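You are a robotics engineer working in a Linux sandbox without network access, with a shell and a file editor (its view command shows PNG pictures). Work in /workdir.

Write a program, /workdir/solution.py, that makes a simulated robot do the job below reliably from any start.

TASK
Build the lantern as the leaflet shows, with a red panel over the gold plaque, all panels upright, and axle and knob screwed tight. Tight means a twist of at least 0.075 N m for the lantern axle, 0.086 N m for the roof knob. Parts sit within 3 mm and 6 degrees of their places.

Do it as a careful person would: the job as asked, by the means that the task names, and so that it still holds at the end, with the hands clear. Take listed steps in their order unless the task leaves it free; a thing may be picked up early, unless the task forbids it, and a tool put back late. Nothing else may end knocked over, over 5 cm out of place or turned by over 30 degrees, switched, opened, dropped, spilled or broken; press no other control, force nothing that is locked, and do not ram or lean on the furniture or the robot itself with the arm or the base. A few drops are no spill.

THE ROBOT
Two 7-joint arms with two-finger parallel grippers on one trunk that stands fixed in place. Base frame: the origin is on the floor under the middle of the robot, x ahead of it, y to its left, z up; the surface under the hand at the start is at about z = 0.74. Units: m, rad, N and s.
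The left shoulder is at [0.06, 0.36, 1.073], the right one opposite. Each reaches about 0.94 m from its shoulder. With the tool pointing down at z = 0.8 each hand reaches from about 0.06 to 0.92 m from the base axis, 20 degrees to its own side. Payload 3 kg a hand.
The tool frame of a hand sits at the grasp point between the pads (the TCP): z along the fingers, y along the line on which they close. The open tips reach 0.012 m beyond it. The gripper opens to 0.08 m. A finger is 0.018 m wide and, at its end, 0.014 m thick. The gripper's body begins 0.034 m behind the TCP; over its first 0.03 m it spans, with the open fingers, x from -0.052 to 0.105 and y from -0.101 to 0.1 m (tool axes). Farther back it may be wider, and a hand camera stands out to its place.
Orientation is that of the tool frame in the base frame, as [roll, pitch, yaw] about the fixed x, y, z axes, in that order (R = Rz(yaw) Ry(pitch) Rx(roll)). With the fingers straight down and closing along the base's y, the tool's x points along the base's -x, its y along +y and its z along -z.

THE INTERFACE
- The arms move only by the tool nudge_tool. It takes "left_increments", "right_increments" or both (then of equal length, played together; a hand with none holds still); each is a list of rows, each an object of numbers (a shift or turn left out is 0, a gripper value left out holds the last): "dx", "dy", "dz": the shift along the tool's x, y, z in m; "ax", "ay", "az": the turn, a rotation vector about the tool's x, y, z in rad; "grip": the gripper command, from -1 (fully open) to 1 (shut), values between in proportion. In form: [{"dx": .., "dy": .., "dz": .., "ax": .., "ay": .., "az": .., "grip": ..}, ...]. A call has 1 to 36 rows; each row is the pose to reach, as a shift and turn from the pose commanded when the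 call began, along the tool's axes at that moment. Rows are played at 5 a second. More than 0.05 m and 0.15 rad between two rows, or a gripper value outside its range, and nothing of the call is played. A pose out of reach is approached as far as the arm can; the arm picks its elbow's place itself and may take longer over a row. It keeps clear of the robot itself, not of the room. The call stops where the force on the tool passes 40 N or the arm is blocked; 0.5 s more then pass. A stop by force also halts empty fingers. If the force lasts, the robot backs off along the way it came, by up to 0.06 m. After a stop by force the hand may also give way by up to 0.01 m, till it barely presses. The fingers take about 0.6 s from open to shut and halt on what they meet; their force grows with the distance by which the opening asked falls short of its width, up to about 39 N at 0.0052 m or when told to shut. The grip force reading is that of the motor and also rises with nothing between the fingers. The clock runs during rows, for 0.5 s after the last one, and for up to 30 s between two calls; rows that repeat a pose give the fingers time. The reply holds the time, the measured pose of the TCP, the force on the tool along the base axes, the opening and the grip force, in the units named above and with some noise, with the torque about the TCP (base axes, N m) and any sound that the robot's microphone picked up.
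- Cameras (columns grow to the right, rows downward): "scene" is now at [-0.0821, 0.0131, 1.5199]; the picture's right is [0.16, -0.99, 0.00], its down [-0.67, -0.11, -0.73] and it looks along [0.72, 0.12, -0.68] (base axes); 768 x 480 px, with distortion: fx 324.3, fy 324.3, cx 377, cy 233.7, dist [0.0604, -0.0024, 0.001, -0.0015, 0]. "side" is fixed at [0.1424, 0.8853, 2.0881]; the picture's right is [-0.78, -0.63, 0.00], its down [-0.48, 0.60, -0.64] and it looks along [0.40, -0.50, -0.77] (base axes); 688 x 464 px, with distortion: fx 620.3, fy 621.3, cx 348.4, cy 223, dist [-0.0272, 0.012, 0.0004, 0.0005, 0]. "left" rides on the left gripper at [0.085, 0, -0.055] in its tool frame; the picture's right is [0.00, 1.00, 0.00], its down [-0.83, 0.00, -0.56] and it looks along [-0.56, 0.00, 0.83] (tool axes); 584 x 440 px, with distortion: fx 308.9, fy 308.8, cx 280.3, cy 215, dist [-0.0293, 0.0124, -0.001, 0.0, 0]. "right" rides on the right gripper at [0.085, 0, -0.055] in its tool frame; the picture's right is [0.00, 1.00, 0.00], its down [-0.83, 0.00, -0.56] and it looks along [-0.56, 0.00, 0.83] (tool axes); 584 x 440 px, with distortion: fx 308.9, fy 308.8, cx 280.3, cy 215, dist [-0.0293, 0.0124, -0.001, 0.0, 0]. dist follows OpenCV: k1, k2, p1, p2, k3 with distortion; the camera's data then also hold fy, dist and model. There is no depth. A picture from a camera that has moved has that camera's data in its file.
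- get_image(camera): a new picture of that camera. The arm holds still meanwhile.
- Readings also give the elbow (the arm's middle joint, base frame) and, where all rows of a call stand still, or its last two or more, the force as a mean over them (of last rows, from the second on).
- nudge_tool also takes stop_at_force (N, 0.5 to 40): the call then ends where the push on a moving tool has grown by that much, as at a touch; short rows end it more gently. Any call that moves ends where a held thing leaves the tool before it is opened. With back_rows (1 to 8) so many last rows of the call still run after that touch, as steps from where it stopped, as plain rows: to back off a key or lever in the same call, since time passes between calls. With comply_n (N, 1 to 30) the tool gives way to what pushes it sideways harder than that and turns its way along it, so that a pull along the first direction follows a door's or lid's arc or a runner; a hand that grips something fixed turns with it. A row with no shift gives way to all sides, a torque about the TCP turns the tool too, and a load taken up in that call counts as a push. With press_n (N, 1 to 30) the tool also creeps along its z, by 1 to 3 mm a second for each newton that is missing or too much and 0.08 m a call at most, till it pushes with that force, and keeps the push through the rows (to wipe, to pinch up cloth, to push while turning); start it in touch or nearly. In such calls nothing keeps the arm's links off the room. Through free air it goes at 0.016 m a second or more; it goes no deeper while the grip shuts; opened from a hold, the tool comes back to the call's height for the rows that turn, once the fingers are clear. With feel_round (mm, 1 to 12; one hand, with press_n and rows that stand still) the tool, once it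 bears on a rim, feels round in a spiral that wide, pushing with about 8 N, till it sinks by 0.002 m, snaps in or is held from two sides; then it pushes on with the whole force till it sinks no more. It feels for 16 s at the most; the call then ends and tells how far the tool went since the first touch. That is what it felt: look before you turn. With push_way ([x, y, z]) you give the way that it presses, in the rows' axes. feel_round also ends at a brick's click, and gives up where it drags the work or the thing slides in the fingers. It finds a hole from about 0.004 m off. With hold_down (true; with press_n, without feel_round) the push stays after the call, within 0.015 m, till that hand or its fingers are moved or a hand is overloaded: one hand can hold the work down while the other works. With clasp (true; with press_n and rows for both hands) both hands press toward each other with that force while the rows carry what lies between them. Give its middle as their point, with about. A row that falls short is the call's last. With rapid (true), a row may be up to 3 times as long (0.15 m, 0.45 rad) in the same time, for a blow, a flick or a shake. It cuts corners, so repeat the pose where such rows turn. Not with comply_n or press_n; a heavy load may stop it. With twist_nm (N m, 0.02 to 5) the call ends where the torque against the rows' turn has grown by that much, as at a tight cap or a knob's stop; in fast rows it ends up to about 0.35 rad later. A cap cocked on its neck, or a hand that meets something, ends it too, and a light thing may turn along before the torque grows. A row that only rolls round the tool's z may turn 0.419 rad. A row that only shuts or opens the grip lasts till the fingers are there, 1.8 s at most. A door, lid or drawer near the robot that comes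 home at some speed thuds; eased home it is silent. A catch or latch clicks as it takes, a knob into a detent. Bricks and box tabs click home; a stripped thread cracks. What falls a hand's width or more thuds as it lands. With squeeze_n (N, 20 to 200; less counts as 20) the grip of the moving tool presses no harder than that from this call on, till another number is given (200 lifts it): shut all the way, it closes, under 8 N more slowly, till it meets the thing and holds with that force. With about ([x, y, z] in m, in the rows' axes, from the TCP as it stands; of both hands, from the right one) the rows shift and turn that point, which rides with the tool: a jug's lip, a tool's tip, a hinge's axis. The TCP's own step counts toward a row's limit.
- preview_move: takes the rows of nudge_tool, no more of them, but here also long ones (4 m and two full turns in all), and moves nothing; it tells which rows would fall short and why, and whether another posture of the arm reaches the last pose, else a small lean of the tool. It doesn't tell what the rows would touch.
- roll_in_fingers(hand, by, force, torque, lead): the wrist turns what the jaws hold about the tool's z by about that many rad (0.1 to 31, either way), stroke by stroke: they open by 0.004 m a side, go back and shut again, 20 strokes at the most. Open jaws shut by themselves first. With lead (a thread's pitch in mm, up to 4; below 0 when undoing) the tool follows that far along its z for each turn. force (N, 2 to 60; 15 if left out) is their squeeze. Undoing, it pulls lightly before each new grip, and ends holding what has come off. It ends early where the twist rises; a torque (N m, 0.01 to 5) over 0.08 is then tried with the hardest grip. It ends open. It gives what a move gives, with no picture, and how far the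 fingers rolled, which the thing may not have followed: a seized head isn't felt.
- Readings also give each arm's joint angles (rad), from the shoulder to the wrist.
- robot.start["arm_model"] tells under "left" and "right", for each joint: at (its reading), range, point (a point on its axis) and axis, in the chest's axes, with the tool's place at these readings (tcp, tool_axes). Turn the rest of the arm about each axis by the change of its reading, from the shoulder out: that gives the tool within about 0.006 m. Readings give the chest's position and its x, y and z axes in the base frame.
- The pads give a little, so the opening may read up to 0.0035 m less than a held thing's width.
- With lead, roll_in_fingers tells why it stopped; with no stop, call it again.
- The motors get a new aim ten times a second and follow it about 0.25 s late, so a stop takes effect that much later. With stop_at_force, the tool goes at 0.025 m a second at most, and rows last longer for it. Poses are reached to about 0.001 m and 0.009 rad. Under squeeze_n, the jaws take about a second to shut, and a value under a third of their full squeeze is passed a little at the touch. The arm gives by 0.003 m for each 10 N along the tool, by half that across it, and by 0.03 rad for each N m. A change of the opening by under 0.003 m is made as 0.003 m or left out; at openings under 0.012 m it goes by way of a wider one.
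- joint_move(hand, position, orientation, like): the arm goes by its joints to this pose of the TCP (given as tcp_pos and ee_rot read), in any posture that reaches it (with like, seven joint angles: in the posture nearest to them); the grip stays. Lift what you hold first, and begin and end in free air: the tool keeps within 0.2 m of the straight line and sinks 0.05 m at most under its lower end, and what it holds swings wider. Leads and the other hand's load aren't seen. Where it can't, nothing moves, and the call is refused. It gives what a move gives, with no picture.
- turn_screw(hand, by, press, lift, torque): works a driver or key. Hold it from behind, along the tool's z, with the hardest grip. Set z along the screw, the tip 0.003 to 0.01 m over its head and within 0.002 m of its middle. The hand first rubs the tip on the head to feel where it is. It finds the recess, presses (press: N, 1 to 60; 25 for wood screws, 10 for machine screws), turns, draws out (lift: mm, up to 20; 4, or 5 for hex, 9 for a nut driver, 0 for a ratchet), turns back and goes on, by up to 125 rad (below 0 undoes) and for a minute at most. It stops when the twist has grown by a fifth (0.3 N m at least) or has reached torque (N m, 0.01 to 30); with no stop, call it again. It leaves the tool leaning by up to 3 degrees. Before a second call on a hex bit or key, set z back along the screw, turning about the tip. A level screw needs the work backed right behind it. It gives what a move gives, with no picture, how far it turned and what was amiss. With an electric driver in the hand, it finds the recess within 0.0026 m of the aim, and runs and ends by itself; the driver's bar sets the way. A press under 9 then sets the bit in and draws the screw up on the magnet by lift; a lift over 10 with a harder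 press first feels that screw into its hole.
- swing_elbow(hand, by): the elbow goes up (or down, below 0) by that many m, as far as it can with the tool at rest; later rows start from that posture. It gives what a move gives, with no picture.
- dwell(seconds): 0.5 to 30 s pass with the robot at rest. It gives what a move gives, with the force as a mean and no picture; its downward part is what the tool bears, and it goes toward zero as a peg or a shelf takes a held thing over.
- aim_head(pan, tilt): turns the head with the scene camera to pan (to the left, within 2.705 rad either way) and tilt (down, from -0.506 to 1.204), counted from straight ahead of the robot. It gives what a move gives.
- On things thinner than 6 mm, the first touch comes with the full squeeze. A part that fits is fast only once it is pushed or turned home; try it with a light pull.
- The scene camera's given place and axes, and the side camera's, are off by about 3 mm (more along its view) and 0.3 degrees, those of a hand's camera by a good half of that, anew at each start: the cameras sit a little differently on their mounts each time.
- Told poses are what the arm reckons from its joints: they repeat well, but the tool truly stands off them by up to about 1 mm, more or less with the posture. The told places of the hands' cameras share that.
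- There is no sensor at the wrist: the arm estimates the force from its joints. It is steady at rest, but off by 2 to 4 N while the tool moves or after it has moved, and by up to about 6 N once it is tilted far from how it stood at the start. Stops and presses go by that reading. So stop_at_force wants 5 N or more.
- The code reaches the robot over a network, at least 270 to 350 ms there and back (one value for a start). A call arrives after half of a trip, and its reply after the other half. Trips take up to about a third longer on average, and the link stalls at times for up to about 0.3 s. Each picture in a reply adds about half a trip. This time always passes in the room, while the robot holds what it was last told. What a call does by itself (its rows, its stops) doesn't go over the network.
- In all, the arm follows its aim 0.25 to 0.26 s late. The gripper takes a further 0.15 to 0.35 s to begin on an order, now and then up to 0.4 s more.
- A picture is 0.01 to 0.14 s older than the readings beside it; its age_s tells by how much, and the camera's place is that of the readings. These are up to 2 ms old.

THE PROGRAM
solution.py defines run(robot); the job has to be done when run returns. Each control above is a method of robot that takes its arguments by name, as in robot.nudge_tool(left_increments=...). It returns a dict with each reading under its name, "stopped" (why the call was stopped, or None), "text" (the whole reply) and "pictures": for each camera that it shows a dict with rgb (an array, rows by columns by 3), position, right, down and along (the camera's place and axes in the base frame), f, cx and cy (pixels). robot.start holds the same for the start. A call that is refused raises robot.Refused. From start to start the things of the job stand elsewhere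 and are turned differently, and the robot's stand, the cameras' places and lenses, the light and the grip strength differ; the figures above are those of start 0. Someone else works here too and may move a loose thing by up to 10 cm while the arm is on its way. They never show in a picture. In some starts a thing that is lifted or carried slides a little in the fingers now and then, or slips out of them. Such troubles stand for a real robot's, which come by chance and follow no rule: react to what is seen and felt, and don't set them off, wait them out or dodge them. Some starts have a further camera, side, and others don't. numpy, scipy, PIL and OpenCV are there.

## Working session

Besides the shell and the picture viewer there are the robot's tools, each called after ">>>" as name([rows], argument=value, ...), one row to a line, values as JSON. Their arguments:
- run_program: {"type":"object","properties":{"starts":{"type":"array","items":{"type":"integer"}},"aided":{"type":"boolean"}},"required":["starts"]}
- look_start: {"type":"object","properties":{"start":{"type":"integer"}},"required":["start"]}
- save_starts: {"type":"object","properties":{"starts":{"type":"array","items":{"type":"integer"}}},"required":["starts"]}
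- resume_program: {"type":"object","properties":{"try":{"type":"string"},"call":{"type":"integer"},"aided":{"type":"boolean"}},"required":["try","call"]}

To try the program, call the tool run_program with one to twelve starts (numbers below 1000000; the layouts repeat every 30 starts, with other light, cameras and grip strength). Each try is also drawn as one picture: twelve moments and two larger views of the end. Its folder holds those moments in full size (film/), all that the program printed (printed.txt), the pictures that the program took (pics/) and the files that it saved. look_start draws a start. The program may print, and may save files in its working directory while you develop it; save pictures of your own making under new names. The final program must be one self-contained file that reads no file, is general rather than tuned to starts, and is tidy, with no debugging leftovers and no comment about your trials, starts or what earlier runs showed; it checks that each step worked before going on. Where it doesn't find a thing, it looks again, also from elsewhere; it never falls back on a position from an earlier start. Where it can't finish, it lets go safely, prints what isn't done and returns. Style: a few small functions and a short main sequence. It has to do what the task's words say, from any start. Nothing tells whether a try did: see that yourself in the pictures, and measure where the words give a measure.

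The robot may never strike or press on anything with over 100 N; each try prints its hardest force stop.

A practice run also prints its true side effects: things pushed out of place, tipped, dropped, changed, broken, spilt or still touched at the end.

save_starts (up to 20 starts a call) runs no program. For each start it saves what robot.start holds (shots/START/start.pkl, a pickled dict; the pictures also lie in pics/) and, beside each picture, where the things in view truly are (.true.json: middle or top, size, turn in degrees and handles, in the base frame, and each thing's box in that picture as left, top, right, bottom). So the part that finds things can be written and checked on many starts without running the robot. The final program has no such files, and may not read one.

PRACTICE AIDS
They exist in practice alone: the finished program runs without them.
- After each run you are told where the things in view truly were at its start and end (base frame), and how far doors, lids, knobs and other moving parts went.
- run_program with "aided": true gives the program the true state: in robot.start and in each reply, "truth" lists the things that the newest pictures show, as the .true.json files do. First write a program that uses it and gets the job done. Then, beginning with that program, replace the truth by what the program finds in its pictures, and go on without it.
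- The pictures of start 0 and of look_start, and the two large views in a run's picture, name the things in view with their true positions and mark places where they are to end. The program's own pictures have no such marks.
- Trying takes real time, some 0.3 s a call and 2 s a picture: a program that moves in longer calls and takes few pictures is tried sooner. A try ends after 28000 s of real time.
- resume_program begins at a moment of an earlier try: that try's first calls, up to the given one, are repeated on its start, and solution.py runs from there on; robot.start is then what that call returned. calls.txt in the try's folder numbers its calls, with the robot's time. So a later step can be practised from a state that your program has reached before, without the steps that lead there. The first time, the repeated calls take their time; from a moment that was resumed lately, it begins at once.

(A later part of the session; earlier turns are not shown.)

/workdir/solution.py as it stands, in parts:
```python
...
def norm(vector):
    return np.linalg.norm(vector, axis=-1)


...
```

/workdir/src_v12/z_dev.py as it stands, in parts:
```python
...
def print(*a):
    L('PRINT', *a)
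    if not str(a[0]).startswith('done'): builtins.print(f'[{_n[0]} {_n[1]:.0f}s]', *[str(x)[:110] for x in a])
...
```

>>> run_program(starts=[238,239,240,241,242,243,244,245,246,247,248,249])

```text
start 238: the program ran to its end; ended at 1436 s after 466 calls; force stops 0; side effects: none; picture: runs/037_start238/film.png
truly, at the start (base frame, m): lantern base middle [0.764, 0.001, 0.759], turned -97.0 degrees; ring lamp middle [0.495, -0.237, 0.75], turned -65.0 degrees; carp drum middle [0.55, -0.062, 0.775], turned 62.0 degrees; grooved post middle [0.527, 0.395, 0.817], turned 5.0 degrees; grooved post middle [0.534, 0.321, 0.817], turned 5.0 degrees; grooved post middle [0.54, 0.246, 0.817], turned 5.0 degrees; grooved post middle [0.593, 0.401, 0.817], turned 5.0 degrees; grooved post middle [0.6, 0.326, 0.817], turned 5.0 degrees; grooved post middle [0.606, 0.252, 0.817], turned 5.0 degrees; red silk panel middle [0.632, -0.21, 0.809], turned -79.0 degrees; yellow silk panel middle [0.653, -0.317, 0.809], turned -79.0 degrees; red silk panel middle [0.683, -0.2, 0.809], turned -79.0 degrees; yellow silk panel middle [0.704, -0.307, 0.809], turned -79.0 degrees; red silk panel middle [0.734, -0.189, 0.809], turned -79.0 degrees; yellow silk panel middle [0.75, -0.298, 0.809], turned -79.0 degrees; lantern roof middle [0.858, 0.292, 0.767], turned 177.0 degrees
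truly, at the end (base frame, m): lantern base middle [0.621, 0.0, 0.759], turned -159.0 degrees; ring lamp middle [0.622, -0.004, 0.774], turned -35.0 degrees; carp drum middle [0.622, -0.005, 0.839], turned 0.0 degrees; grooved post middle [0.635, 0.079, 0.819], turned -39.0 degrees; grooved post middle [0.556, 0.049, 0.819], turned 21.0 degrees; grooved post middle [0.542, -0.035, 0.819], turned -39.0 degrees; grooved post middle [0.609, -0.088, 0.819], turned -100.0 degrees; grooved post middle [0.702, 0.027, 0.819], turned -99.0 degrees; grooved post middle [0.689, -0.058, 0.819], turned -39.0 degrees; red silk panel middle [0.596, 0.064, 0.825], turned -159.0 degrees; yellow silk panel middle [0.549, 0.006, 0.825], turned -99.0 degrees; red silk panel middle [0.576, -0.061, 0.825], turned -39.0 degrees; yellow silk panel middle [0.65, -0.074, 0.825], turned -159.0 degrees; red silk panel middle [0.696, -0.014, 0.825], turned -99.0 degrees; yellow silk panel middle [0.669, 0.053, 0.825], turned -39.0 degrees; lantern roof middle [0.623, -0.005, 0.907], turned -159.0 degrees
done: finding the parts
trouble: the drum has slipped out of the fingers
trouble: the drum isn't seen where it was
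done: bringing the base within reach
the axle is within 0.1 mm of its seat and turns no deeper
done: axle
done: finding the plaque
done: lamp
done: drum
done: post in socket 1
done: post in socket 2
done: post in socket 3
done: post in socket 4
trouble: the post 5 has slipped out of the fingers
done: post in socket 5
done: post in socket 6
done: red panel on side 1
done: red panel on side 3
done: red panel on side 5
done: yellow panel on side 2
done: yellow panel on side 4
done: yellow panel on side 6
done: roof
the knob is within 1.1 mm of its seat and takes the full twist
done: knob

start 239: the program ran to its end; ended at 1264 s after 422 calls; force stops 1, the hardest at 40 N; side effects: none; picture: runs/037_start239/film.png
truly, at the start (base frame, m): lantern base middle [0.763, 0.074, 0.759], turned 93.0 degrees; ring lamp middle [0.493, 0.342, 0.75], turned 97.0 degrees; carp drum middle [0.538, -0.055, 0.775], turned 118.0 degrees; grooved post middle [0.562, 0.455, 0.817], turned 0.0 degrees; grooved post middle [0.562, 0.38, 0.817], turned 0.0 degrees; grooved post middle [0.562, 0.305, 0.817], turned 0.0 degrees; grooved post middle [0.628, 0.455, 0.817], turned 0.0 degrees; grooved post middle [0.628, 0.38, 0.817], turned 0.0 degrees; grooved post middle [0.628, 0.305, 0.817], turned 0.0 degrees; red silk panel middle [0.716, -0.106, 0.809], turned -109.0 degrees; yellow silk panel middle [0.68, -0.21, 0.809], turned -109.0 degrees; red silk panel middle [0.765, -0.123, 0.809], turned -109.0 degrees; yellow silk panel middle [0.729, -0.227, 0.809], turned -109.0 degrees; red silk panel middle [0.814, -0.14, 0.809], turned -109.0 degrees; yellow silk panel middle [0.773, -0.243, 0.809], turned -109.0 degrees; lantern roof middle [0.86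, 0.362, 0.767], turned 99.0 degrees
truly, at the end (base frame, m): lantern base middle [0.614, 0.041, 0.759], turned 70.0 degrees; ring lamp middle [0.609, 0.042, 0.774], turned 63.0 degrees; carp drum middle [0.609, 0.042, 0.839], turned 126.0 degrees; grooved post middle [0.639, 0.123, 0.819], turned -50.0 degrees; grooved post middle [0.693, 0.057, 0.819], turned 10.0 degrees; grooved post middle [0.664, -0.022, 0.819], turned -50.0 degrees; grooved post middle [0.58, -0.037, 0.819], turned -109.0 degrees; grooved post middle [0.526, 0.028, 0.819], turned -50.0 degrees; grooved post middle [0.555, 0.108, 0.819], turned 10.0 degrees; red silk panel middle [0.679, 0.018, 0.825], turned -110.0 degrees; yellow silk panel middle [0.665, 0.09, 0.825], turned -50.0 degrees; red silk panel middle [0.597, 0.115, 0.825], turned -169.0 degrees; yellow silk panel middle [0.541, 0.067, 0.825], turned -110.0 degrees; red silk panel middle [0.554, -0.005, 0.825], turned -51.0 degrees; yellow silk panel middle [0.623, -0.029, 0.825], turned -170.0 degrees; lantern roof middle [0.61, 0.042, 0.907], turned -170.0 degrees
done: finding the parts
trouble: the left hand stopped in row 4 (left hand): the force on the tool passed its limit at 40 N (the readings are from after the stop); the commanded pose is now the measured one
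done: bringing the base within reach
the axle is within 0.8 mm of its seat and turns no deeper
done: axle
done: finding the plaque
done: lamp
done: drum
done: post in socket 1
done: post in socket 2
done: post in socket 3
done: post in socket 4
done: post in socket 5
trouble: the post 6 has slipped out of the fingers
done: post in socket 6
done: red panel on side 1
done: red panel on side 3
done: red panel on side 5
done: yellow panel on side 2
done: yellow panel on side 4
done: yellow panel on side 6
done: roof
the knob is within 1.4 mm of its seat and takes the full twist
done: knob

start 240: the program ran to its end; ended at 1133 s after 374 calls; force stops 0; side effects: none; picture: runs/037_start240/film.png
truly, at the start (base frame, m): lantern base middle [0.862, 0.076, 0.759], turned -101.0 degrees; ring lamp middle [0.609, 0.21, 0.75], turned -122.0 degrees; carp drum middle [0.669, 0.007, 0.775], turned 178.0 degrees; grooved post middle [0.662, 0.505, 0.817], turned 0.0 degrees; grooved post middle [0.662, 0.43, 0.817], turned 0.0 degrees; grooved post middle [0.662, 0.355, 0.817], turned 0.0 degrees; grooved post middle [0.728, 0.505, 0.817], turned 0.0 degrees; grooved post middle [0.728, 0.43, 0.817], turned 0.0 degrees; grooved post middle [0.728, 0.355, 0.817], turned 0.0 degrees; red silk panel middle [0.67, -0.136, 0.809], turned -101.0 degrees; yellow silk panel middle [0.65, -0.244, 0.809], turned -101.0 degrees; red silk panel middle [0.721, -0.146, 0.809], turned -101.0 degrees; yellow silk panel middle [0.701, -0.254, 0.809], turned -101.0 degrees; red silk panel middle [0.772, -0.155, 0.809], turned -101.0 degrees; yellow silk panel middle [0.747, -0.263, 0.809], turned -101.0 degrees; lantern roof middle [0.949, 0.404, 0.767],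 turned 79.0 degrees
truly, at the end (base frame, m): lantern base middle [0.639, 0.029, 0.759], turned -117.0 degrees; ring lamp middle [0.644, 0.027, 0.774], turned -158.0 degrees; carp drum middle [0.644, 0.027, 0.839], turned 176.0 degrees; grooved post middle [0.597, 0.099, 0.819], turned 3.0 degrees; grooved post middle [0.558, 0.024, 0.819], turned -57.0 degrees; grooved post middle [0.604, -0.048, 0.819], turned -117.0 degrees; grooved post middle [0.688, -0.044, 0.819], turned -58.0 degrees; grooved post middle [0.728, 0.031, 0.819], turned 3.0 degrees; grooved post middle [0.682, 0.103, 0.819], turned -58.0 degrees; red silk panel middle [0.577, 0.062, 0.825], turned -117.0 degrees; yellow silk panel middle [0.581, -0.013, 0.825], turned -58.0 degrees; red silk panel middle [0.646, -0.046, 0.825], turned -178.0 degrees; yellow silk panel middle [0.709, -0.006, 0.825], turned -118.0 degrees; red silk panel middle [0.704, 0.068, 0.825], turned -57.0 degrees; yellow silk panel middle [0.641, 0.102, 0.825], turned -178.0 degrees; lantern roof middle [0.643, 0.028, 0.907], turned 122.0 degrees
done: finding the parts
done: bringing the base within reach
the axle is within 0.1 mm of its seat and takes the full twist
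done: axle
done: finding the plaque
done: lamp
done: drum
done: post in socket 1
done: post in socket 2
done: post in socket 3
done: post in socket 4
done: post in socket 5
done: post in socket 6
done: red panel on side 1
done: red panel on side 3
done: red panel on side 5
done: yellow panel on side 2
done: yellow panel on side 4
done: yellow panel on side 6
done: roof
the knob is within 0.1 mm of its seat and takes the full twist
done: knob

start 241: the program ran to its end; ended at 1239 s after 399 calls; force stops 0; side effects: none; picture: runs/037_start241/film.png
truly, at the start (base frame, m): lantern base middle [0.689, -0.036, 0.759], turned -175.0 degrees; ring lamp middle [0.511, -0.324, 0.75], turned -168.0 degrees; carp drum middle [0.513, -0.026, 0.775], turned 61.0 degrees; grooved post middle [0.545, 0.336, 0.817], turned 6.0 degrees; grooved post middle [0.553, 0.261, 0.817], turned 6.0 degrees; grooved post middle [0.56, 0.187, 0.817], turned 6.0 degrees; grooved post middle [0.611, 0.343, 0.817], turned 6.0 degrees; grooved post middle [0.618, 0.268, 0.817], turned 6.0 degrees; grooved post middle [0.626, 0.194, 0.817], turned 6.0 degrees; red silk panel middle [0.631, -0.336, 0.809], turned -80.0 degrees; yellow silk panel middle [0.651, -0.444, 0.809], turned -80.0 degrees; red silk panel middle [0.682, -0.327, 0.809], turned -80.0 degrees; yellow silk panel middle [0.702, -0.435, 0.809], turned -80.0 degrees; red silk panel middle [0.733, -0.317, 0.809], turned -80.0 degrees; yellow silk panel middle [0.748, -0.426, 0.809], turned -80.0 degrees; lantern roof middle [0.903, 0.244, 0.767], turned 155.0 degrees
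truly, at the end (base frame, m): lantern base middle [0.604, -0.032, 0.759], turned 121.0 degrees; ring lamp middle [0.6, -0.035, 0.774], turned -152.0 degrees; carp drum middle [0.601, -0.035, 0.839], turned 48.0 degrees; grooved post middle [0.685, -0.033, 0.819], turned 2.0 degrees; grooved post middle [0.641, 0.04, 0.819], turned -58.0 degrees; grooved post middle [0.556, 0.038, 0.819], turned 1.0 degrees; grooved post middle [0.516, -0.037, 0.819], turned -59.0 degrees; grooved post middle [0.559, -0.109, 0.819], turned 0.0 degrees; grooved post middle [0.645, -0.108, 0.819], turned -59.0 degrees; red silk panel middle [0.663, 0.004, 0.825], turned -59.0 degrees; yellow silk panel middle [0.597, 0.039, 0.825], turned 1.0 degrees; red silk panel middle [0.536, 0.001, 0.825], turned -118.0 degrees; yellow silk panel middle [0.537, -0.072, 0.825], turned -59.0 degrees; red silk panel middle [0.601, -0.109, 0.825], turned 1.0 degrees; yellow silk panel middle [0.665, -0.07, 0.825], turned 62.0 degrees; lantern roof middle [0.6, -0.035, 0.907], turned -178.0 degrees
done: finding the parts
done: bringing the base within reach
the axle is within 0.9 mm of its seat and takes the full twist
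done: axle
done: finding the plaque
trouble: the lamp isn't seen where it was
done: lamp
done: drum
done: post in socket 1
done: post in socket 2
done: post in socket 3
done: post in socket 4
done: post in socket 5
done: post in socket 6
done: red panel on side 1
done: red panel on side 3
done: red panel on side 5
done: yellow panel on side 2
done: yellow panel on side 4
done: yellow panel on side 6
done: roof
the knob is within 0.9 mm of its seat and takes the full twist
done: knob

start 242: the program ran to its end; ended at 1101 s after 364 calls; force stops 0; side effects: none; picture: runs/037_start242/film.png
truly, at the start (base frame, m): lantern base middle [0.738, -0.052, 0.759], turned -96.0 degrees; ring lamp middle [0.513, -0.254, 0.75], turned 161.0 degrees; carp drum middle [0.577, -0.139, 0.775], turned 175.0 degrees; grooved post middle [0.533, 0.356, 0.817], turned -4.0 degrees; grooved post middle [0.527, 0.282, 0.817], turned -4.0 degrees; grooved post middle [0.521, 0.207, 0.817], turned -4.0 degrees; grooved post middle [0.598, 0.351, 0.817], turned -4.0 degrees; grooved post middle [0.593, 0.276, 0.817], turned -4.0 degrees; grooved post middle [0.587, 0.202, 0.817], turned -4.0 degrees; red silk panel middle [0.587, -0.318, 0.809], turned -86.0 degrees; yellow silk panel middle [0.594, -0.428, 0.809], turned -86.0 degrees; red silk panel middle [0.639, -0.314, 0.809], turned -86.0 degrees; yellow silk panel middle [0.646, -0.424, 0.809], turned -86.0 degrees; red silk panel middle [0.691, -0.311, 0.809], turned -86.0 degrees; yellow silk panel middle [0.693, -0.421, 0.809], turned -86.0 degrees; lantern roof middle [0.871, 0.229, 0.767], turned -100.0 degrees
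truly, at the end (base frame, m): lantern base middle [0.611, -0.022, 0.759], turned -122.0 degrees; ring lamp middle [0.615, -0.024, 0.774], turned -142.0 degrees; carp drum middle [0.616, -0.024, 0.839], turned -174.0 degrees; grooved post middle [0.57, -0.096, 0.819], turned -122.0 degrees; grooved post middle [0.53, -0.02, 0.819], turned -63.0 degrees; grooved post middle [0.575, 0.051, 0.819], turned -2.0 degrees; grooved post middle [0.661, 0.048, 0.819], turned -62.0 degrees; grooved post middle [0.7, -0.028, 0.819], turned -2.0 degrees; grooved post middle [0.654, -0.099, 0.819], turned -63.0 degrees; red silk panel middle [0.552, 0.016, 0.825], turned -122.0 degrees; yellow silk panel middle [0.551, -0.059, 0.825], turned -62.0 degrees; red silk panel middle [0.612, -0.098, 0.825], turned 178.0 degrees; yellow silk panel middle [0.678, -0.063, 0.825], turned -123.0 degrees; red silk panel middle [0.681, 0.01, 0.825], turned -62.0 degrees; yellow silk panel middle [0.619, 0.05, 0.825], turned -2.0 degrees; lantern roof middle [0.615, -0.024, 0.907], turned -2.0 degrees
done: finding the parts
done: bringing the base within reach
the axle is within 0.4 mm of its seat and turns no deeper
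done: axle
done: finding the plaque
done: lamp
done: drum
done: post in socket 1
done: post in socket 2
done: post in socket 3
done: post in socket 4
done: post in socket 5
done: post in socket 6
done: red panel on side 1
done: red panel on side 3
done: red panel on side 5
done: yellow panel on side 2
done: yellow panel on side 4
done: yellow panel on side 6
done: roof
the knob is within 0.2 mm of its seat and takes the full twist
done: knob

start 243: the program ran to its end; ended at 1124 s after 368 calls; force stops 0; side effects: none; picture: runs/037_start243/film.png
truly, at the start (base frame, m): lantern base middle [0.763, 0.045, 0.759], turned -82.0 degrees; ring lamp middle [0.52, 0.074, 0.75], turned 161.0 degrees; carp drum middle [0.545, -0.133, 0.775], turned 34.0 degrees; grooved post middle [0.515, 0.476, 0.817], turned 4.0 degrees; grooved post middle [0.52, 0.401, 0.817], turned 4.0 degrees; grooved post middle [0.524, 0.326, 0.817], turned 4.0 degrees; grooved post middle [0.581, 0.48, 0.817], turned 4.0 degrees; grooved post middle [0.586, 0.405, 0.817], turned 4.0 degrees; grooved post middle [0.59, 0.33, 0.817], turned 4.0 degrees; red silk panel middle [0.678, -0.164, 0.809], turned -88.0 degrees; yellow silk panel middle [0.681, -0.274, 0.809], turned -88.0 degrees; red silk panel middle [0.73, -0.162, 0.809], turned -88.0 degrees; yellow silk panel middle [0.733, -0.272, 0.809], turned -88.0 degrees; red silk panel middle [0.782, -0.161, 0.809], turned -88.0 degrees; yellow silk panel middle [0.78, -0.271, 0.809], turned -88.0 degrees; lantern roof middle [0.795, 0.408, 0.767], turned 118.0 degrees
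truly, at the end (base frame, m): lantern base middle [0.621, 0.021, 0.759], turned -123.0 degrees; ring lamp middle [0.624, 0.019, 0.774], turned -173.0 degrees; carp drum middle [0.624, 0.018, 0.839], turned 44.0 degrees; grooved post middle [0.586, 0.094, 0.819], turned -3.0 degrees; grooved post middle [0.539, 0.024, 0.819], turned -64.0 degrees; grooved post middle [0.577, -0.053, 0.819], turned -124.0 degrees; grooved post middle [0.663, -0.057, 0.819], turned -64.0 degrees; grooved post middle [0.71, 0.014, 0.819], turned -3.0 degrees; grooved post middle [0.671, 0.089, 0.819], turned 56.0 degrees; red silk panel middle [0.563, 0.059, 0.825], turned -124.0 degrees; yellow silk panel middle [0.559, -0.014, 0.825], turned -64.0 degrees; red silk panel middle [0.621, -0.056, 0.825], turned 177.0 degrees; yellow silk panel middle [0.687, -0.022, 0.825], turned -123.0 degrees; red silk panel middle [0.691, 0.05, 0.825], turned -63.0 degrees; yellow silk panel middle [0.63, 0.092, 0.825], turned 176.0 degrees; lantern roof middle [0.624, 0.018, 0.907], turned 56.0 degrees
done: finding the parts
done: bringing the base within reach
the axle is within 1.1 mm of its seat and turns no deeper
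done: axle
done: finding the plaque
done: lamp
done: drum
done: post in socket 1
done: post in socket 2
done: post in socket 3
done: post in socket 4
done: post in socket 5
done: post in socket 6
done: red panel on side 1
done: red panel on side 3
done: red panel on side 5
done: yellow panel on side 2
done: yellow panel on side 4
done: yellow panel on side 6
done: roof
the knob is within 0.2 mm of its seat and takes the full twist
done: knob

start 244: the program ran to its end; ended at 1064 s after 350 calls; force stops 0; side effects: none; picture: runs/037_start244/film.png
truly, at the start (base frame, m): lantern base middle [0.632, 0.022, 0.759], turned 0.0 degrees; ring lamp middle [0.775, -0.132, 0.75], turned -168.0 degrees; carp drum middle [0.731, -0.318, 0.775], turned 178.0 degrees; grooved post middle [0.562, 0.405, 0.817], turned 0.0 degrees; grooved post middle [0.562, 0.33, 0.817], turned 0.0 degrees; grooved post middle [0.562, 0.255, 0.817], turned 0.0 degrees; grooved post middle [0.628, 0.405, 0.817], turned 0.0 degrees; grooved post middle [0.628, 0.33, 0.817], turned 0.0 degrees; grooved post middle [0.628, 0.255, 0.817], turned 0.0 degrees; red silk panel middle [0.499, -0.233, 0.809], turned -87.0 degrees; yellow silk panel middle [0.504, -0.343, 0.809], turned -87.0 degrees; red silk panel middle [0.55, -0.23, 0.809], turned -87.0 degrees; yellow silk panel middle [0.556, -0.34, 0.809], turned -87.0 degrees; red silk panel middle [0.602, -0.228, 0.809], turned -87.0 degrees; yellow silk panel middle [0.603, -0.338, 0.809], turned -87.0 degrees; lantern roof middle [0.809, 0.328, 0.767], turned 24.0 degrees
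truly, at the end (base frame, m): lantern base middle [0.629, 0.021, 0.759], turned -13.0 degrees; ring lamp middle [0.63, 0.025, 0.774], turned -134.0 degrees; carp drum middle [0.63, 0.025, 0.839], turned -176.0 degrees; grooved post middle [0.713, 0.007, 0.819], turned -13.0 degrees; grooved post middle [0.656, -0.056, 0.819], turned -73.0 degrees; grooved post middle [0.573, -0.038, 0.819], turned -12.0 degrees; grooved post middle [0.547, 0.044, 0.819], turned -73.0 degrees; grooved post middle [0.605, 0.106, 0.819], turned -12.0 degrees; grooved post middle [0.687, 0.088, 0.819], turned -73.0 degrees; red silk panel middle [0.615, -0.047, 0.825], turned 168.0 degrees; yellow silk panel middle [0.684, -0.024, 0.825], turned -132.0 degrees; red silk panel middle [0.7, 0.048, 0.825], turned -72.0 degrees; yellow silk panel middle [0.645, 0.097, 0.825], turned 167.0 degrees; red silk panel middle [0.577, 0.075, 0.825], turned -133.0 degrees; yellow silk panel middle [0.56, 0.002, 0.825], turned -72.0 degrees; lantern roof middle [0.63, 0.025, 0.907], turned -12.0 degrees
done: finding the parts
done: bringing the base within reach
the axle is within 0.2 mm of its seat and turns no deeper
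done: axle
done: finding the plaque
done: lamp
done: drum
done: post in socket 1
done: post in socket 2
done: post in socket 3
done: post in socket 4
done: post in socket 5
done: post in socket 6
done: red panel on side 1
done: red panel on side 3
done: red panel on side 5
done: yellow panel on side 2
done: yellow panel on side 4
done: yellow panel on side 6
done: roof
the knob is within 0.5 mm of its seat and takes the full twist
done: knob

start 245: the program ran to its end; ended at 1198 s after 387 calls; force stops 0; side effects: none; picture: runs/037_start245/film.png
truly, at the start (base frame, m): lantern base middle [0.75, 0.134, 0.759], turned -85.0 degrees; ring lamp middle [0.772, -0.116, 0.75], turned 67.0 degrees; carp drum middle [0.585, 0.071, 0.775], turned 154.0 degrees; grooved post middle [0.583, 0.55, 0.817], turned -4.0 degrees; grooved post middle [0.578, 0.475, 0.817], turned -4.0 degrees; grooved post middle [0.573, 0.4, 0.817], turned -4.0 degrees; grooved post middle [0.649, 0.545, 0.817], turned -4.0 degrees; grooved post middle [0.644, 0.47, 0.817], turned -4.0 degrees; grooved post middle [0.639, 0.395, 0.817], turned -4.0 degrees; red silk panel middle [0.567, -0.055, 0.809], turned -85.0 degrees; yellow silk panel middle [0.577, -0.165, 0.809], turned -85.0 degrees; red silk panel middle [0.619, -0.051, 0.809], turned -85.0 degrees; yellow silk panel middle [0.629, -0.16, 0.809], turned -85.0 degrees; red silk panel middle [0.671, -0.046, 0.809], turned -85.0 degrees; yellow silk panel middle [0.675, -0.156, 0.809], turned -85.0 degrees; lantern roof middle [0.855, 0.448, 0.767], turned -132.0 degrees
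truly, at the end (base frame, m): lantern base middle [0.54, 0.115, 0.759], turned -101.0 degrees; ring lamp middle [0.545, 0.115, 0.774], turned -48.0 degrees; carp drum middle [0.545, 0.114, 0.839], turned -170.0 degrees; grooved post middle [0.528, 0.031, 0.819], turned -102.0 degrees; grooved post middle [0.463, 0.088, 0.819], turned -42.0 degrees; grooved post middle [0.48, 0.17, 0.819], turned 19.0 degrees; grooved post middle [0.561, 0.198, 0.819], turned -41.0 degrees; grooved post middle [0.624, 0.142, 0.819], turned -102.0 degrees; grooved post middle [0.608, 0.058, 0.819], turned -41.0 degrees; red silk panel middle [0.471, 0.129, 0.825], turned -102.0 degrees; yellow silk panel middle [0.494, 0.06, 0.825], turned -41.0 degrees; red silk panel middle [0.567, 0.044, 0.825], turned -161.0 degrees; yellow silk panel middle [0.616, 0.099, 0.825], turned -101.0 degrees; red silk panel middle [0.594, 0.169, 0.825], turned -42.0 degrees; yellow silk panel middle [0.52, 0.184, 0.825], turned -161.0 degrees; lantern roof middle [0.544, 0.114, 0.907], turned -42.0 degrees
done: finding the parts
done: bringing the base within reach
the axle is within 0.6 mm of its seat and turns no deeper
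done: axle
done: finding the plaque
done: lamp
done: drum
done: post in socket 1
done: post in socket 2
done: post in socket 3
done: post in socket 4
done: post in socket 5
done: post in socket 6
done: red panel on side 1
done: red panel on side 3
trouble: the red panel 3 isn't seen in its place
done: red panel on side 5
done: yellow panel on side 2
done: yellow panel on side 4
done: yellow panel on side 6
done: roof
the knob is within 0.2 mm of its seat and takes the full twist
done: knob

start 246: the program ran to its end; ended at 1284 s after 398 calls; force stops 0; side effects: none; picture: runs/037_start246/film.png
truly, at the start (base frame, m): lantern base middle [0.834, -0.072, 0.759], turned -176.0 degrees; ring lamp middle [0.579, -0.009, 0.75], turned 54.0 degrees; carp drum middle [0.666, -0.035, 0.775], turned 6.0 degrees; grooved post middle [0.577, 0.372, 0.817], turned 11.0 degrees; grooved post middle [0.592, 0.298, 0.817], turned 11.0 degrees; grooved post middle [0.606, 0.224, 0.817], turned 11.0 degrees; grooved post middle [0.642, 0.384, 0.817], turned 11.0 degrees; grooved post middle [0.656, 0.31, 0.817], turned 11.0 degrees; grooved post middle [0.671, 0.237, 0.817], turned 11.0 degrees; red silk panel middle [0.732, -0.247, 0.809], turned -106.0 degrees; yellow silk panel middle [0.701, -0.353, 0.809], turned -106.0 degrees; red silk panel middle [0.782, -0.262, 0.809], turned -106.0 degrees; yellow silk panel middle [0.751, -0.367, 0.809], turned -106.0 degrees; red silk panel middle [0.832, -0.277, 0.809], turned -106.0 degrees; yellow silk panel middle [0.796, -0.381, 0.809], turned -106.0 degrees; lantern roof middle [0.875, 0.207, 0.767], turned -84.0 degrees
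truly, at the end (base frame, m): lantern base middle [0.631, 0.008, 0.759], turned -176.0 degrees; ring lamp middle [0.631, 0.004, 0.774], turned 57.0 degrees; carp drum middle [0.631, 0.004, 0.839], turned 25.0 degrees; grooved post middle [0.669, 0.081, 0.819], turned -56.0 degrees; grooved post middle [0.585, 0.075, 0.819], turned 4.0 degrees; grooved post middle [0.547, -0.001, 0.819], turned 63.0 degrees; grooved post middle [0.593, -0.072, 0.819], turned 3.0 degrees; grooved post middle [0.678, -0.066, 0.819], turned -57.0 degrees; grooved post middle [0.717, 0.01, 0.819], turned 4.0 degrees; red silk panel middle [0.627, 0.078, 0.825], turned -176.0 degrees; yellow silk panel middle [0.565, 0.037, 0.825], turned -117.0 degrees; red silk panel middle [0.569, -0.036, 0.825], turned -57.0 degrees; yellow silk panel middle [0.636, -0.069, 0.825], turned -177.0 degrees; red silk panel middle [0.698, -0.028, 0.825], turned -117.0 degrees; yellow silk panel middle [0.693, 0.046, 0.825], turned -56.0 degrees; lantern roof middle [0.632, 0.005, 0.907], turned 64.0 degrees
done: finding the parts
done: bringing the base within reach
the axle is within 0.2 mm of its seat and turns no deeper
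done: axle
done: finding the plaque
done: lamp
done: drum
done: post in socket 1
done: post in socket 2
done: post in socket 3
done: post in socket 4
done: post in socket 5
done: post in socket 6
done: red panel on side 1
done: red panel on side 3
done: red panel on side 5
done: yellow panel on side 2
done: yellow panel on side 4
done: yellow panel on side 6
done: roof
the knob is within 0.5 mm of its seat and takes the full twist
done: knob

start 247: the program ran to its end; ended at 1127 s after 365 calls; force stops 0; side effects: none; picture: runs/037_start247/film.png
truly, at the start (base frame, m): lantern base middle [0.756, 0.014, 0.759], turned 155.0 degrees; ring lamp middle [0.545, -0.034, 0.75], turned 178.0 degrees; carp drum middle [0.77, -0.178, 0.775], turned 88.0 degrees; grooved post middle [0.559, 0.411, 0.817], turned 0.0 degrees; grooved post middle [0.559, 0.336, 0.817], turned 0.0 degrees; grooved post middle [0.558, 0.261, 0.817], turned 0.0 degrees; grooved post middle [0.625, 0.411, 0.817], turned 0.0 degrees; grooved post middle [0.625, 0.336, 0.817], turned 0.0 degrees; grooved post middle [0.624, 0.261, 0.817], turned 0.0 degrees; red silk panel middle [0.575, -0.261, 0.809], turned -100.0 degrees; yellow silk panel middle [0.556, -0.369, 0.809], turned -100.0 degrees; red silk panel middle [0.626, -0.269, 0.809], turned -100.0 degrees; yellow silk panel middle [0.608, -0.378, 0.809], turned -100.0 degrees; red silk panel middle [0.677, -0.278, 0.809], turned -100.0 degrees; yellow silk panel middle [0.654, -0.386, 0.809], turned -100.0 degrees; lantern roof middle [0.844, 0.318, 0.767], turned -45.0 degrees
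truly, at the end (base frame, m): lantern base middle [0.63, 0.005, 0.759], turned 142.0 degrees; ring lamp middle [0.626, 0.001, 0.774], turned 171.0 degrees; carp drum middle [0.627, 0.002, 0.839], turned 111.0 degrees; grooved post middle [0.705, 0.033, 0.819], turned 22.0 degrees; grooved post middle [0.639, 0.085, 0.819], turned -39.0 degrees; grooved post middle [0.559, 0.054, 0.819], turned 22.0 degrees; grooved post middle [0.548, -0.031, 0.819], turned -38.0 degrees; grooved post middle [0.615, -0.083, 0.819], turned -97.0 degrees; grooved post middle [0.693, -0.051, 0.819], turned -38.0 degrees; red silk panel middle [0.672, 0.059, 0.825], turned -38.0 degrees; yellow silk panel middle [0.599, 0.07, 0.825], turned -158.0 degrees; red silk panel middle [0.553, 0.013, 0.825], turned -98.0 degrees; yellow silk panel middle [0.581, -0.056, 0.825], turned -38.0 degrees; red silk panel middle [0.654, -0.067, 0.825], turned -158.0 degrees; yellow silk panel middle [0.7, -0.008, 0.825], turned -98.0 degrees; lantern roof middle [0.627, 0.001, 0.907], turned -98.0 degrees
done: finding the parts
done: bringing the base within reach
the axle is within 0.2 mm of its seat and turns no deeper
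done: axle
done: finding the plaque
done: lamp
done: drum
done: post in socket 1
done: post in socket 2
done: post in socket 3
done: post in socket 4
done: post in socket 5
done: post in socket 6
done: red panel on side 1
done: red panel on side 3
done: red panel on side 5
done: yellow panel on side 2
done: yellow panel on side 4
done: yellow panel on side 6
done: roof
the knob is within 0.0 mm of its seat and takes the full twist
done: knob

start 248: the program ran to its end; ended at 1388 s after 470 calls; force stops 0; side effects: none; picture: runs/037_start248/film.png
truly, at the start (base frame, m): lantern base middle [0.851, -0.081, 0.759], turned 90.0 degrees; ring lamp middle [0.665, -0.077, 0.75], turned -93.0 degrees; carp drum middle [0.581, -0.074, 0.775], turned 33.0 degrees; grooved post middle [0.613, 0.372, 0.817], turned -3.0 degrees; grooved post middle [0.609, 0.297, 0.817], turned -3.0 degrees; grooved post middle [0.606, 0.222, 0.817], turned -3.0 degrees; grooved post middle [0.679, 0.368, 0.817], turned -3.0 degrees; grooved post middle [0.675, 0.294, 0.817], turned -3.0 degrees; grooved post middle [0.672, 0.219, 0.817], turned -3.0 degrees; red silk panel middle [0.609, -0.323, 0.809], turned -57.0 degrees; yellow silk panel middle [0.668, -0.416, 0.809], turned -57.0 degrees; red silk panel middle [0.652, -0.295, 0.809], turned -57.0 degrees; yellow silk panel middle [0.712, -0.388, 0.809], turned -57.0 degrees; red silk panel middle [0.696, -0.267, 0.809], turned -57.0 degrees; yellow silk panel middle [0.752, -0.362, 0.809], turned -57.0 degrees; lantern roof middle [0.848, 0.338, 0.767], turned -8.0 degrees
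truly, at the end (base frame, m): lantern base middle [0.634, -0.008, 0.759], turned 83.0 degrees; ring lamp middle [0.629, -0.008, 0.774], turned -67.0 degrees; carp drum middle [0.63, -0.007, 0.839], turned 26.0 degrees; grooved post middle [0.639, 0.077, 0.819], turned -36.0 degrees; grooved post middle [0.707, 0.026, 0.819], turned 24.0 degrees; grooved post middle [0.697, -0.058, 0.819], turned -37.0 degrees; grooved post middle [0.619, -0.091, 0.819], turned -97.0 degrees; grooved post middle [0.551, -0.041, 0.819], turned -36.0 degrees; grooved post middle [0.561, 0.044, 0.819], turned 23.0 degrees; red silk panel middle [0.702, -0.015, 0.825], turned 83.0 degrees; yellow silk panel middle [0.673, 0.052, 0.825], turned -37.0 degrees; red silk panel middle [0.599, 0.06, 0.825], turned 23.0 degrees; yellow silk panel middle [0.556, 0.002, 0.825], turned 83.0 degrees; red silk panel middle [0.585, -0.066, 0.825], turned -37.0 degrees; yellow silk panel middle [0.658, -0.074, 0.825], turned 24.0 degrees; lantern roof middle [0.63, -0.008, 0.907], turned -37.0 degrees
done: finding the parts
done: bringing the base within reach
the axle is within 1.7 mm of its seat and turns no deeper
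done: axle
done: finding the plaque
done: lamp
done: drum
done: post in socket 1
done: post in socket 2
done: post in socket 3
done: post in socket 4
done: post in socket 5
trouble: the post 6 has slipped out of the fingers
done: post in socket 6
done: red panel on side 1
done: red panel on side 3
done: red panel on side 5
done: yellow panel on side 2
done: yellow panel on side 4
done: yellow panel on side 6
done: roof
trouble: the knob has slipped out of the fingers
the knob is within 0.7 mm of its seat and takes the full twist
done: knob

start 249: the program ran to its end; ended at 1410 s after 464 calls; force stops 0; side effects: none; picture: runs/037_start249/film.png
truly, at the start (base frame, m): lantern base middle [0.766, -0.077, 0.759], turned 169.0 degrees; ring lamp middle [0.562, -0.071, 0.75], turned 18.0 degrees; carp drum middle [0.562, -0.22, 0.775], turned -144.0 degrees; grooved post middle [0.506, 0.294, 0.817], turned 3.0 degrees; grooved post middle [0.511, 0.219, 0.817], turned 3.0 degrees; grooved post middle [0.515, 0.145, 0.817], turned 3.0 degrees; grooved post middle [0.572, 0.298, 0.817], turned 3.0 degrees; grooved post middle [0.577, 0.223, 0.817], turned 3.0 degrees; grooved post middle [0.581, 0.149, 0.817], turned 3.0 degrees; red silk panel middle [0.643, -0.318, 0.809], turned -86.0 degrees; yellow silk panel middle [0.652, -0.427, 0.809], turned -86.0 degrees; red silk panel middle [0.695, -0.314, 0.809], turned -86.0 degrees; yellow silk panel middle [0.704, -0.423, 0.809], turned -86.0 degrees; red silk panel middle [0.747, -0.31, 0.809], turned -86.0 degrees; yellow silk panel middle [0.75, -0.42, 0.809], turned -86.0 degrees; lantern roof middle [0.831, 0.268, 0.767], turned -148.0 degrees
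truly, at the end (base frame, m): lantern base middle [0.57, -0.077, 0.759], turned 165.0 degrees; ring lamp middle [0.569, -0.081, 0.774], turned -7.0 degrees; carp drum middle [0.568, -0.082, 0.839], turned -114.0 degrees; grooved post middle [0.629, -0.022, 0.819], turned 45.0 degrees; grooved post middle [0.547, 0.0, 0.819], turned -15.0 degrees; grooved post middle [0.487, -0.059, 0.819], turned 44.0 degrees; grooved post middle [0.507, -0.142, 0.819], turned -16.0 degrees; grooved post middle [0.65, -0.104, 0.819], turned -15.0 degrees; grooved post middle [0.59, -0.164, 0.819], turned 45.0 degrees; red silk panel middle [0.589, -0.011, 0.825], turned 165.0 degrees; yellow silk panel middle [0.517, -0.028, 0.825], turned 45.0 degrees; red silk panel middle [0.497, -0.099, 0.825], turned -76.0 degrees; yellow silk panel middle [0.548, -0.152, 0.825], turned -15.0 degrees; red silk panel middle [0.621, -0.133, 0.825], turned -135.0 degrees; yellow silk panel middle [0.64, -0.062, 0.825], turned -75.0 degrees; lantern roof middle [0.568, -0.082, 0.907], turned 164.0 degrees
done: finding the parts
done: bringing the base within reach
the axle is within 0.8 mm of its seat and turns no deeper
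done: axle
done: finding the plaque
done: lamp
done: drum
done: post in socket 1
done: post in socket 2
done: post in socket 3
done: post in socket 4
trouble: the post 5 has slipped out of the fingers
done: post in socket 5
done: post in socket 6
done: red panel on side 1
done: red panel on side 3
done: red panel on side 5
done: yellow panel on side 2
done: yellow panel on side 4
done: yellow panel on side 6
trouble: the roof isn't seen in its place
done: roof
the knob is within 0.3 mm of its seat and takes the full twist
done: knob
```

```bash
cd /workdir && cp solution.py solution_v13.py && cp -r src src_v13 && ls runs/037_start239 && cat > t85.py <<'E'
# true end poses (copied from the run reports) against the places that the base gives
import numpy as np,re
D={238:("0.621 0.0 -159","0.622 -0.004 0.622 -0.005 0.623 -0.005 -159","0.635 0.079 -39 0.556 0.049 21 0.542 -0.035 -39 0.609 -0.088 -100 0.702 0.027 -99 0.689 -0.058 -39","0.596 0.064 -159 0.549 0.006 -99 0.576 -0.061 -39 0.65 -0.074 -159 0.696 -0.014 -99 0.669 0.053 -39"),
239:("0.614 0.041 70","0.609 0.042 0.609 0.042 0.61 0.042 -170","0.639 0.123 -50 0.693 0.057 10 0.664 -0.022 -50 0.58 -0.037 -109 0.526 0.028 -50 0.555 0.108 10","0.679 0.018 -110 0.665 0.09 -50 0.597 0.115 -169 0.541 0.067 -110 0.554 -0.005 -51 0.623 -0.029 -170"),
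240:("0.639 0.029 -117","0.644 0.027 0.644 0.027 0.643 0.028 122","0.597 0.099 3 0.558 0.024 -57 0.604 -0.048 -117 0.688 -0.044 -58 0.728 0.031 3 0.682 0.103 -58","0.577 0.062 -117 0.581 -0.013 -58 0.646 -0.046 -178 0.709 -0.006 -118 0.704 0.068 -57 0.641 0.102 -178"),
241:("0.604 -0.032 121","0.6 -0.035 0.601 -0.035 0.6 -0.035 -178","0.685 -0.033 2 0.641 0.04 -58 0.556 0.038 1 0.516 -0.037 -59 0.559 -0.109 0 0.645 -0.108 -59","0.663 0.004 -59 0.597 0.039 1 0.536 0.001 -118 0.537 -0.072 -59 0.601 -0.109 1 0.665 -0.07 62"),
242:("0.611 -0.022 -122","0.615 -0.024 0.616 -0.024 0.615 -0.024 -2","0.57 -0.096 -122 0.53 -0.02 -63 0.575 0.051 -2 0.661 0.048 -62 0.7 -0.028 -2 0.654 -0.099 -63","0.552 0.016 -122 0.551 -0.059 -62 0.612 -0.098 178 0.678 -0.063 -123 0.681 0.01 -62 0.619 0.05 -2"),
243:("0.621 0.021 -123","0.624 0.019 0.624 0.018 0.624 0.018 56","0.586 0.094 -3 0.539 0.024 -64 0.577 -0.053 -124 0.663 -0.057 -64 0.71 0.014 -3 0.671 0.089 56","0.563 0.059 -124 0.559 -0.014 -64 0.621 -0.056 177 0.687 -0.022 -123 0.691 0.05 -63 0.63 0.092 176"),
244:("0.629 0.021 -13","0.63 0.025 0.63 0.025 0.63 0.025 -12","0.713 0.007 -13 0.656 -0.056 -73 0.573 -0.038 -12 0.547 0.044 -73 0.605 0.106 -12 0.687 0.088 -73","0.615 -0.047 168 0.684 -0.024 -132 0.7 0.048 -72 0.645 0.097 167 0.577 0.075 -133 0.56 0.002 -72"),
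245:("0.54 0.115 -101","0.545 0.115 0.545 0.114 0.544 0.114 -42","0.528 0.031 -102 0.463 0.088 -42 0.48 0.17 19 0.561 0.198 -41 0.624 0.142 -102 0.608 0.058 -41","0.471 0.129 -102 0.494 0.06 -41 0.567 0.044 -161 0.616 0.099 -101 0.594 0.169 -42 0.52 0.184 -161"),
246:("0.631 0.008 -176","0.631 0.004 0.631 0.004 0.632 0.005 64","0.669 0.081 -56 0.585 0.075 4 0.547 -0.001 63 0.593 -0.072 3 0.678 -0.066 -57 0.717 0.01 4","0.627 0.078 -176 0.565 0.037 -117 0.569 -0.036 -57 0.636 -0.069 -177 0.698 -0.028 -117 0.693 0.046 -56"),
247:("0.63 0.005 142","0.626 0.001 0.627 0.002 0.627 0.001 -98","0.705 0.033 22 0.639 0.085 -39 0.559 0.054 22 0.548 -0.031 -38 0.615 -0.083 -97 0.693 -0.051 -38","0.672 0.059 -38 0.599 0.07 -158 0.553 0.013 -98 0.581 -0.056 -38 0.654 -0.067 -158 0.7 -0.008 -98"),
248:("0.634 -0.008 83","0.629 -0.008 0.63 -0.007 0.63 -0.008 -37","0.639 0.077 -36 0.707 0.026 24 0.697 -0.058 -37 0.619 -0.091 -97 0.551 -0.041 -36 0.561 0.044 23","0.702 -0.015 83 0.673 0.052 -37 0.599 0.06 23 0.556 0.002 83 0.585 -0.066 -37 0.658 -0.074 24"),
249:("0.57 -0.077 165","0.569 -0.081 0.568 -0.082 0.568 -0.082 164","0.629 -0.022 45 0.547 0.0 -15 0.487 -0.059 44 0.507 -0.142 -16 0.65 -0.104 -15 0.59 -0.164 45","0.589 -0.011 165 0.517 -0.028 45 0.497 -0.099 -76 0.548 -0.152 -15 0.621 -0.133 -135 0.64 -0.062 -75")}
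h=lambda a:np.array([np.cos(np.radians(a)),np.sin(np.radians(a))]); w=lambda a,p:(a+p/2)%p-p/2
def check(s,v):
    b,m,po,pa=[np.array(x.split(),float) for x in v]; po=po.reshape(6,3); pa=pa.reshape(6,3); plq=b[2]-90; c=b[:2]-.0045*h(plq)
    e=[np.linalg.norm(m[k:k+2]-c) for k in(0,2,4)]
    ep=[min(np.linalg.norm(p[:2]-c-.085*h(plq+30+60*k)) for k in range(6)) for p in po]
    side=[int(np.argmin([np.linalg.norm(p[:2]-c-.0736*h(plq+60*k)) for k in range(6)])) for p in pa]
    ea=[np.linalg.norm(p[:2]-c-.0736*h(plq+60*k)) for p,k in zip(pa,side)]
    print(s,'mm: axis parts %.1f posts %.1f panels %.1f'%(max(e)*1e3,max(ep)*1e3,max(ea)*1e3),'deg: %.0f'%abs(w(np.r_[po[:,2],pa[:,2],m[6]]-b[2],60)).max(),'red on sides',sorted(side[::2]),'yellow',sorted(side[1::2]))
if __name__=='__main__':
    for s,v in D.items(): check(s,v)
E
python t85.py; ls runs/037_start239/film runs/037_start239/pics | head -40
```

```text
calls.txt
film
film.png
pics
printed.txt
solution.py
238 mm: axis parts 1.0 posts 1.3 panels 1.8 deg: 1 red on sides [0, 2, 4] yellow [1, 3, 5]
239 mm: axis parts 0.9 posts 0.8 panels 1.2 deg: 1 red on sides [0, 2, 4] yellow [1, 3, 5]
240 mm: axis parts 1.0 posts 1.5 panels 2.4 deg: 1 red on sides [0, 2, 4] yellow [1, 3, 5]
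241 mm: axis parts 1.1 posts 1.5 panels 1.9 deg: 1 red on sides [0, 2, 4] yellow [1, 3, 5]
242 mm: axis parts 1.2 posts 1.4 panels 1.8 deg: 1 red on sides [0, 2, 4] yellow [1, 3, 5]
243 mm: axis parts 0.9 posts 1.5 panels 2.1 deg: 1 red on sides [0, 2, 4] yellow [1, 3, 5]
244 mm: axis parts 0.4 posts 1.6 panels 1.9 deg: 1 red on sides [0, 2, 4] yellow [1, 3, 5]
245 mm: axis parts 1.0 posts 1.9 panels 2.6 deg: 1 red on sides [0, 2, 4] yellow [1, 3, 5]
246 mm: axis parts 1.6 posts 1.6 panels 2.1 deg: 1 red on sides [0, 2, 4] yellow [1, 3, 5]
247 mm: axis parts 1.3 posts 1.3 panels 1.9 deg: 1 red on sides [0, 2, 4] yellow [1, 3, 5]
248 mm: axis parts 0.8 posts 0.9 panels 1.8 deg: 1 red on sides [0, 2, 4] yellow [1, 3, 5]
249 mm: axis parts 1.1 posts 1.8 panels 1.8 deg: 1 red on sides [0, 2, 4] yellow [1, 3, 5]
runs/037_start239/film:
00_0s.png
01_33s.png
02_77s.png
03_107s.png
04_149s.png
05_266s.png
06_411s.png
07_580s.png
08_783s.png
09_917s.png
10_1113s.png
11_1264s.png

runs/037_start239/pics:
000_left.json
000_left.png
000_right.json
000_right.png
000_scene.json
000_scene.png
000_side.json
000_side.png
003_left.json
003_left.png
005_right.json
005_right.png
006_scene.json
006_scene.png
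010_left.json
010_left.png
011_right.json
011_right.png
012_scene.json
012_scene.png
016_right.json
016_right.png
019_right.json
019_right.png
023_right.json
```

View /workdir/runs/037_start239/film.png

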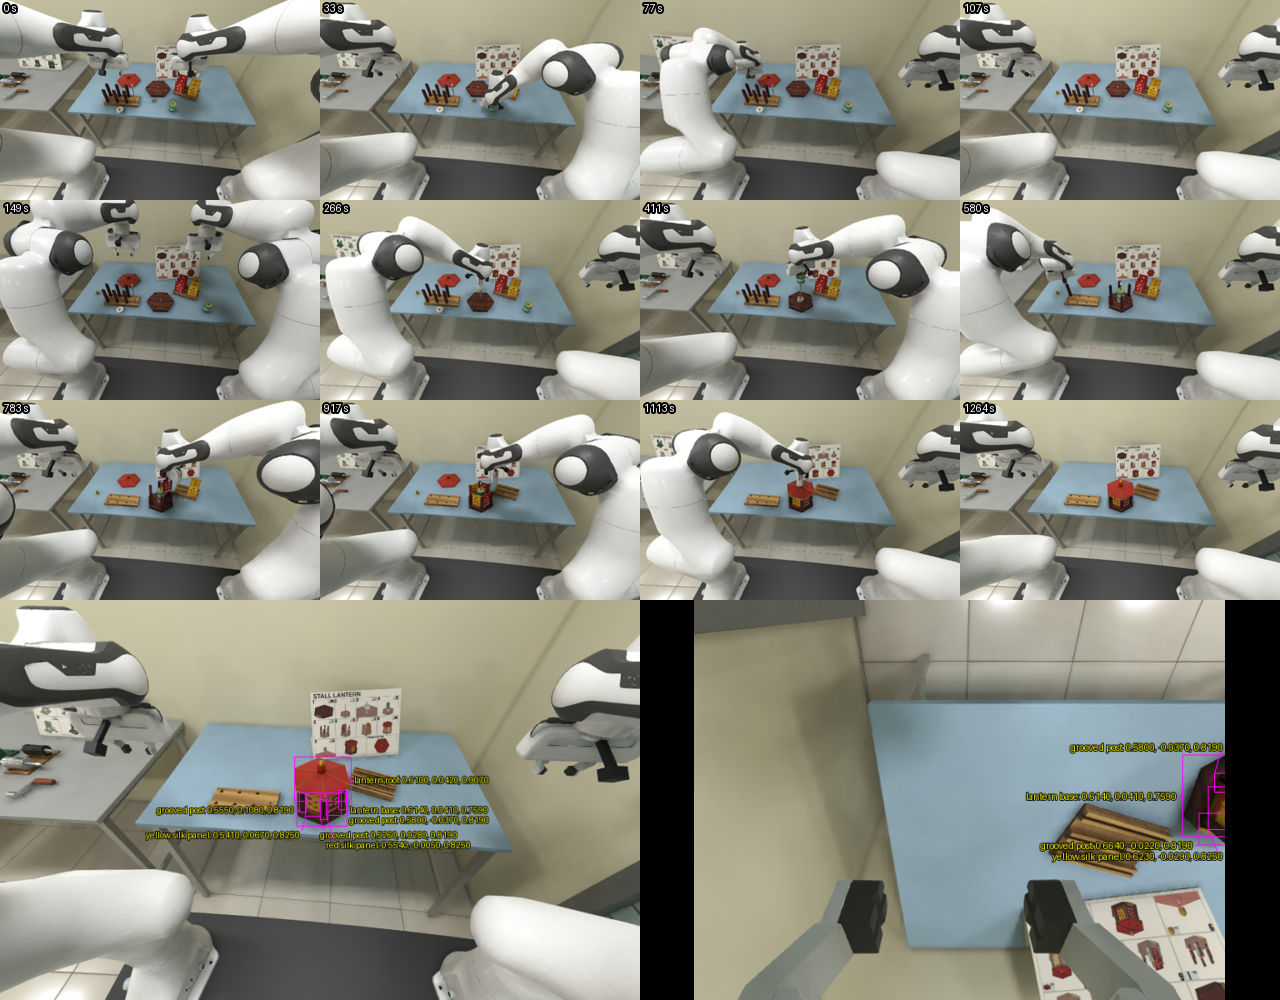

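```bash
cd /workdir && sed -n '22,62p' runs/037_start239/calls.txt | tr '\n' ';'; ls runs/037_start239/pics/*.png | sed 's/.*\///' | head -32 | tr '\n' ' '; cat runs/037_start239/pics/023_right.json | head -40 | tr -d '\n '; echo; grep -n -B1 -A1 dwell runs/037_start24[59]/calls.txt | head
```

```text
22 52.2 s nudge_tool;23 56.6 s nudge_tool;24 57.0 s get_image;25 61.8 s nudge_tool;26 62.1 s get_image;27 65.6 s nudge_tool;28 65.9 s get_image;29 67.4 s nudge_tool;30 69.4 s nudge_tool;31 77.4 s nudge_tool;32 81.0 s nudge_tool;33 81.4 s get_image;34 86.1 s nudge_tool;35 87.5 s nudge_tool;36 88.8 s nudge_tool;37 94.3 s nudge_tool;38 98.2 s nudge_tool;39 99.8 s nudge_tool;40 100.8 s nudge_tool;41 102.0 s nudge_tool;42 107.1 s nudge_tool;43 108.4 s nudge_tool;44 109.6 s nudge_tool;45 111.5 s nudge_tool;46 115.3 s nudge_tool;47 118.6 s nudge_tool;48 118.9 s get_image;49 119.4 s get_image;50 119.9 s get_image;51 127.7 s nudge_tool;52 132.3 s nudge_tool;53 135.7 s nudge_tool;54 140.3 s nudge_tool;55 144.4 s nudge_tool;56 147.5 s nudge_tool;57 147.8 s get_image;58 148.3 s get_image;59 148.8 s get_image;60 156.9 s nudge_tool;61 160.0 s nudge_tool;62 160.3 s get_image;000_left.png 000_right.png 000_scene.png 000_side.png 003_left.png 005_right.png 006_scene.png 010_left.png 011_right.png 012_scene.png 016_right.png 019_right.png 023_right.png 031_left.png 034_left.png 036_left.png 043_left.png 063_left.png 064_right.png 065_scene.png 075_left.png 076_right.png 077_scene.png 081_left.png 083_left.png 087_left.png 094_left.png 097_left.png 099_left.png 101_left.png 108_left.png 110_left.png {"position":[0.4697,-0.3151,0.8767],"right":[-0.0039,1.0,-0.0009],"down":[0.8301,0.0038,0.5576],"along":[0.5576,0.0015,-0.8301],"f":308.9,"cx":280.3,"cy":215.0,"fy":308.8,"dist":[-0.0293,0.0124,-0.001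,0.0,0],"model":"radial","age_s":0.017}
runs/037_start249/calls.txt-185-185 536.8 s nudge_tool
runs/037_start249/calls.txt:186:186 539.7 s dwell
runs/037_start249/calls.txt-187-187 540.9 s nudge_tool
```

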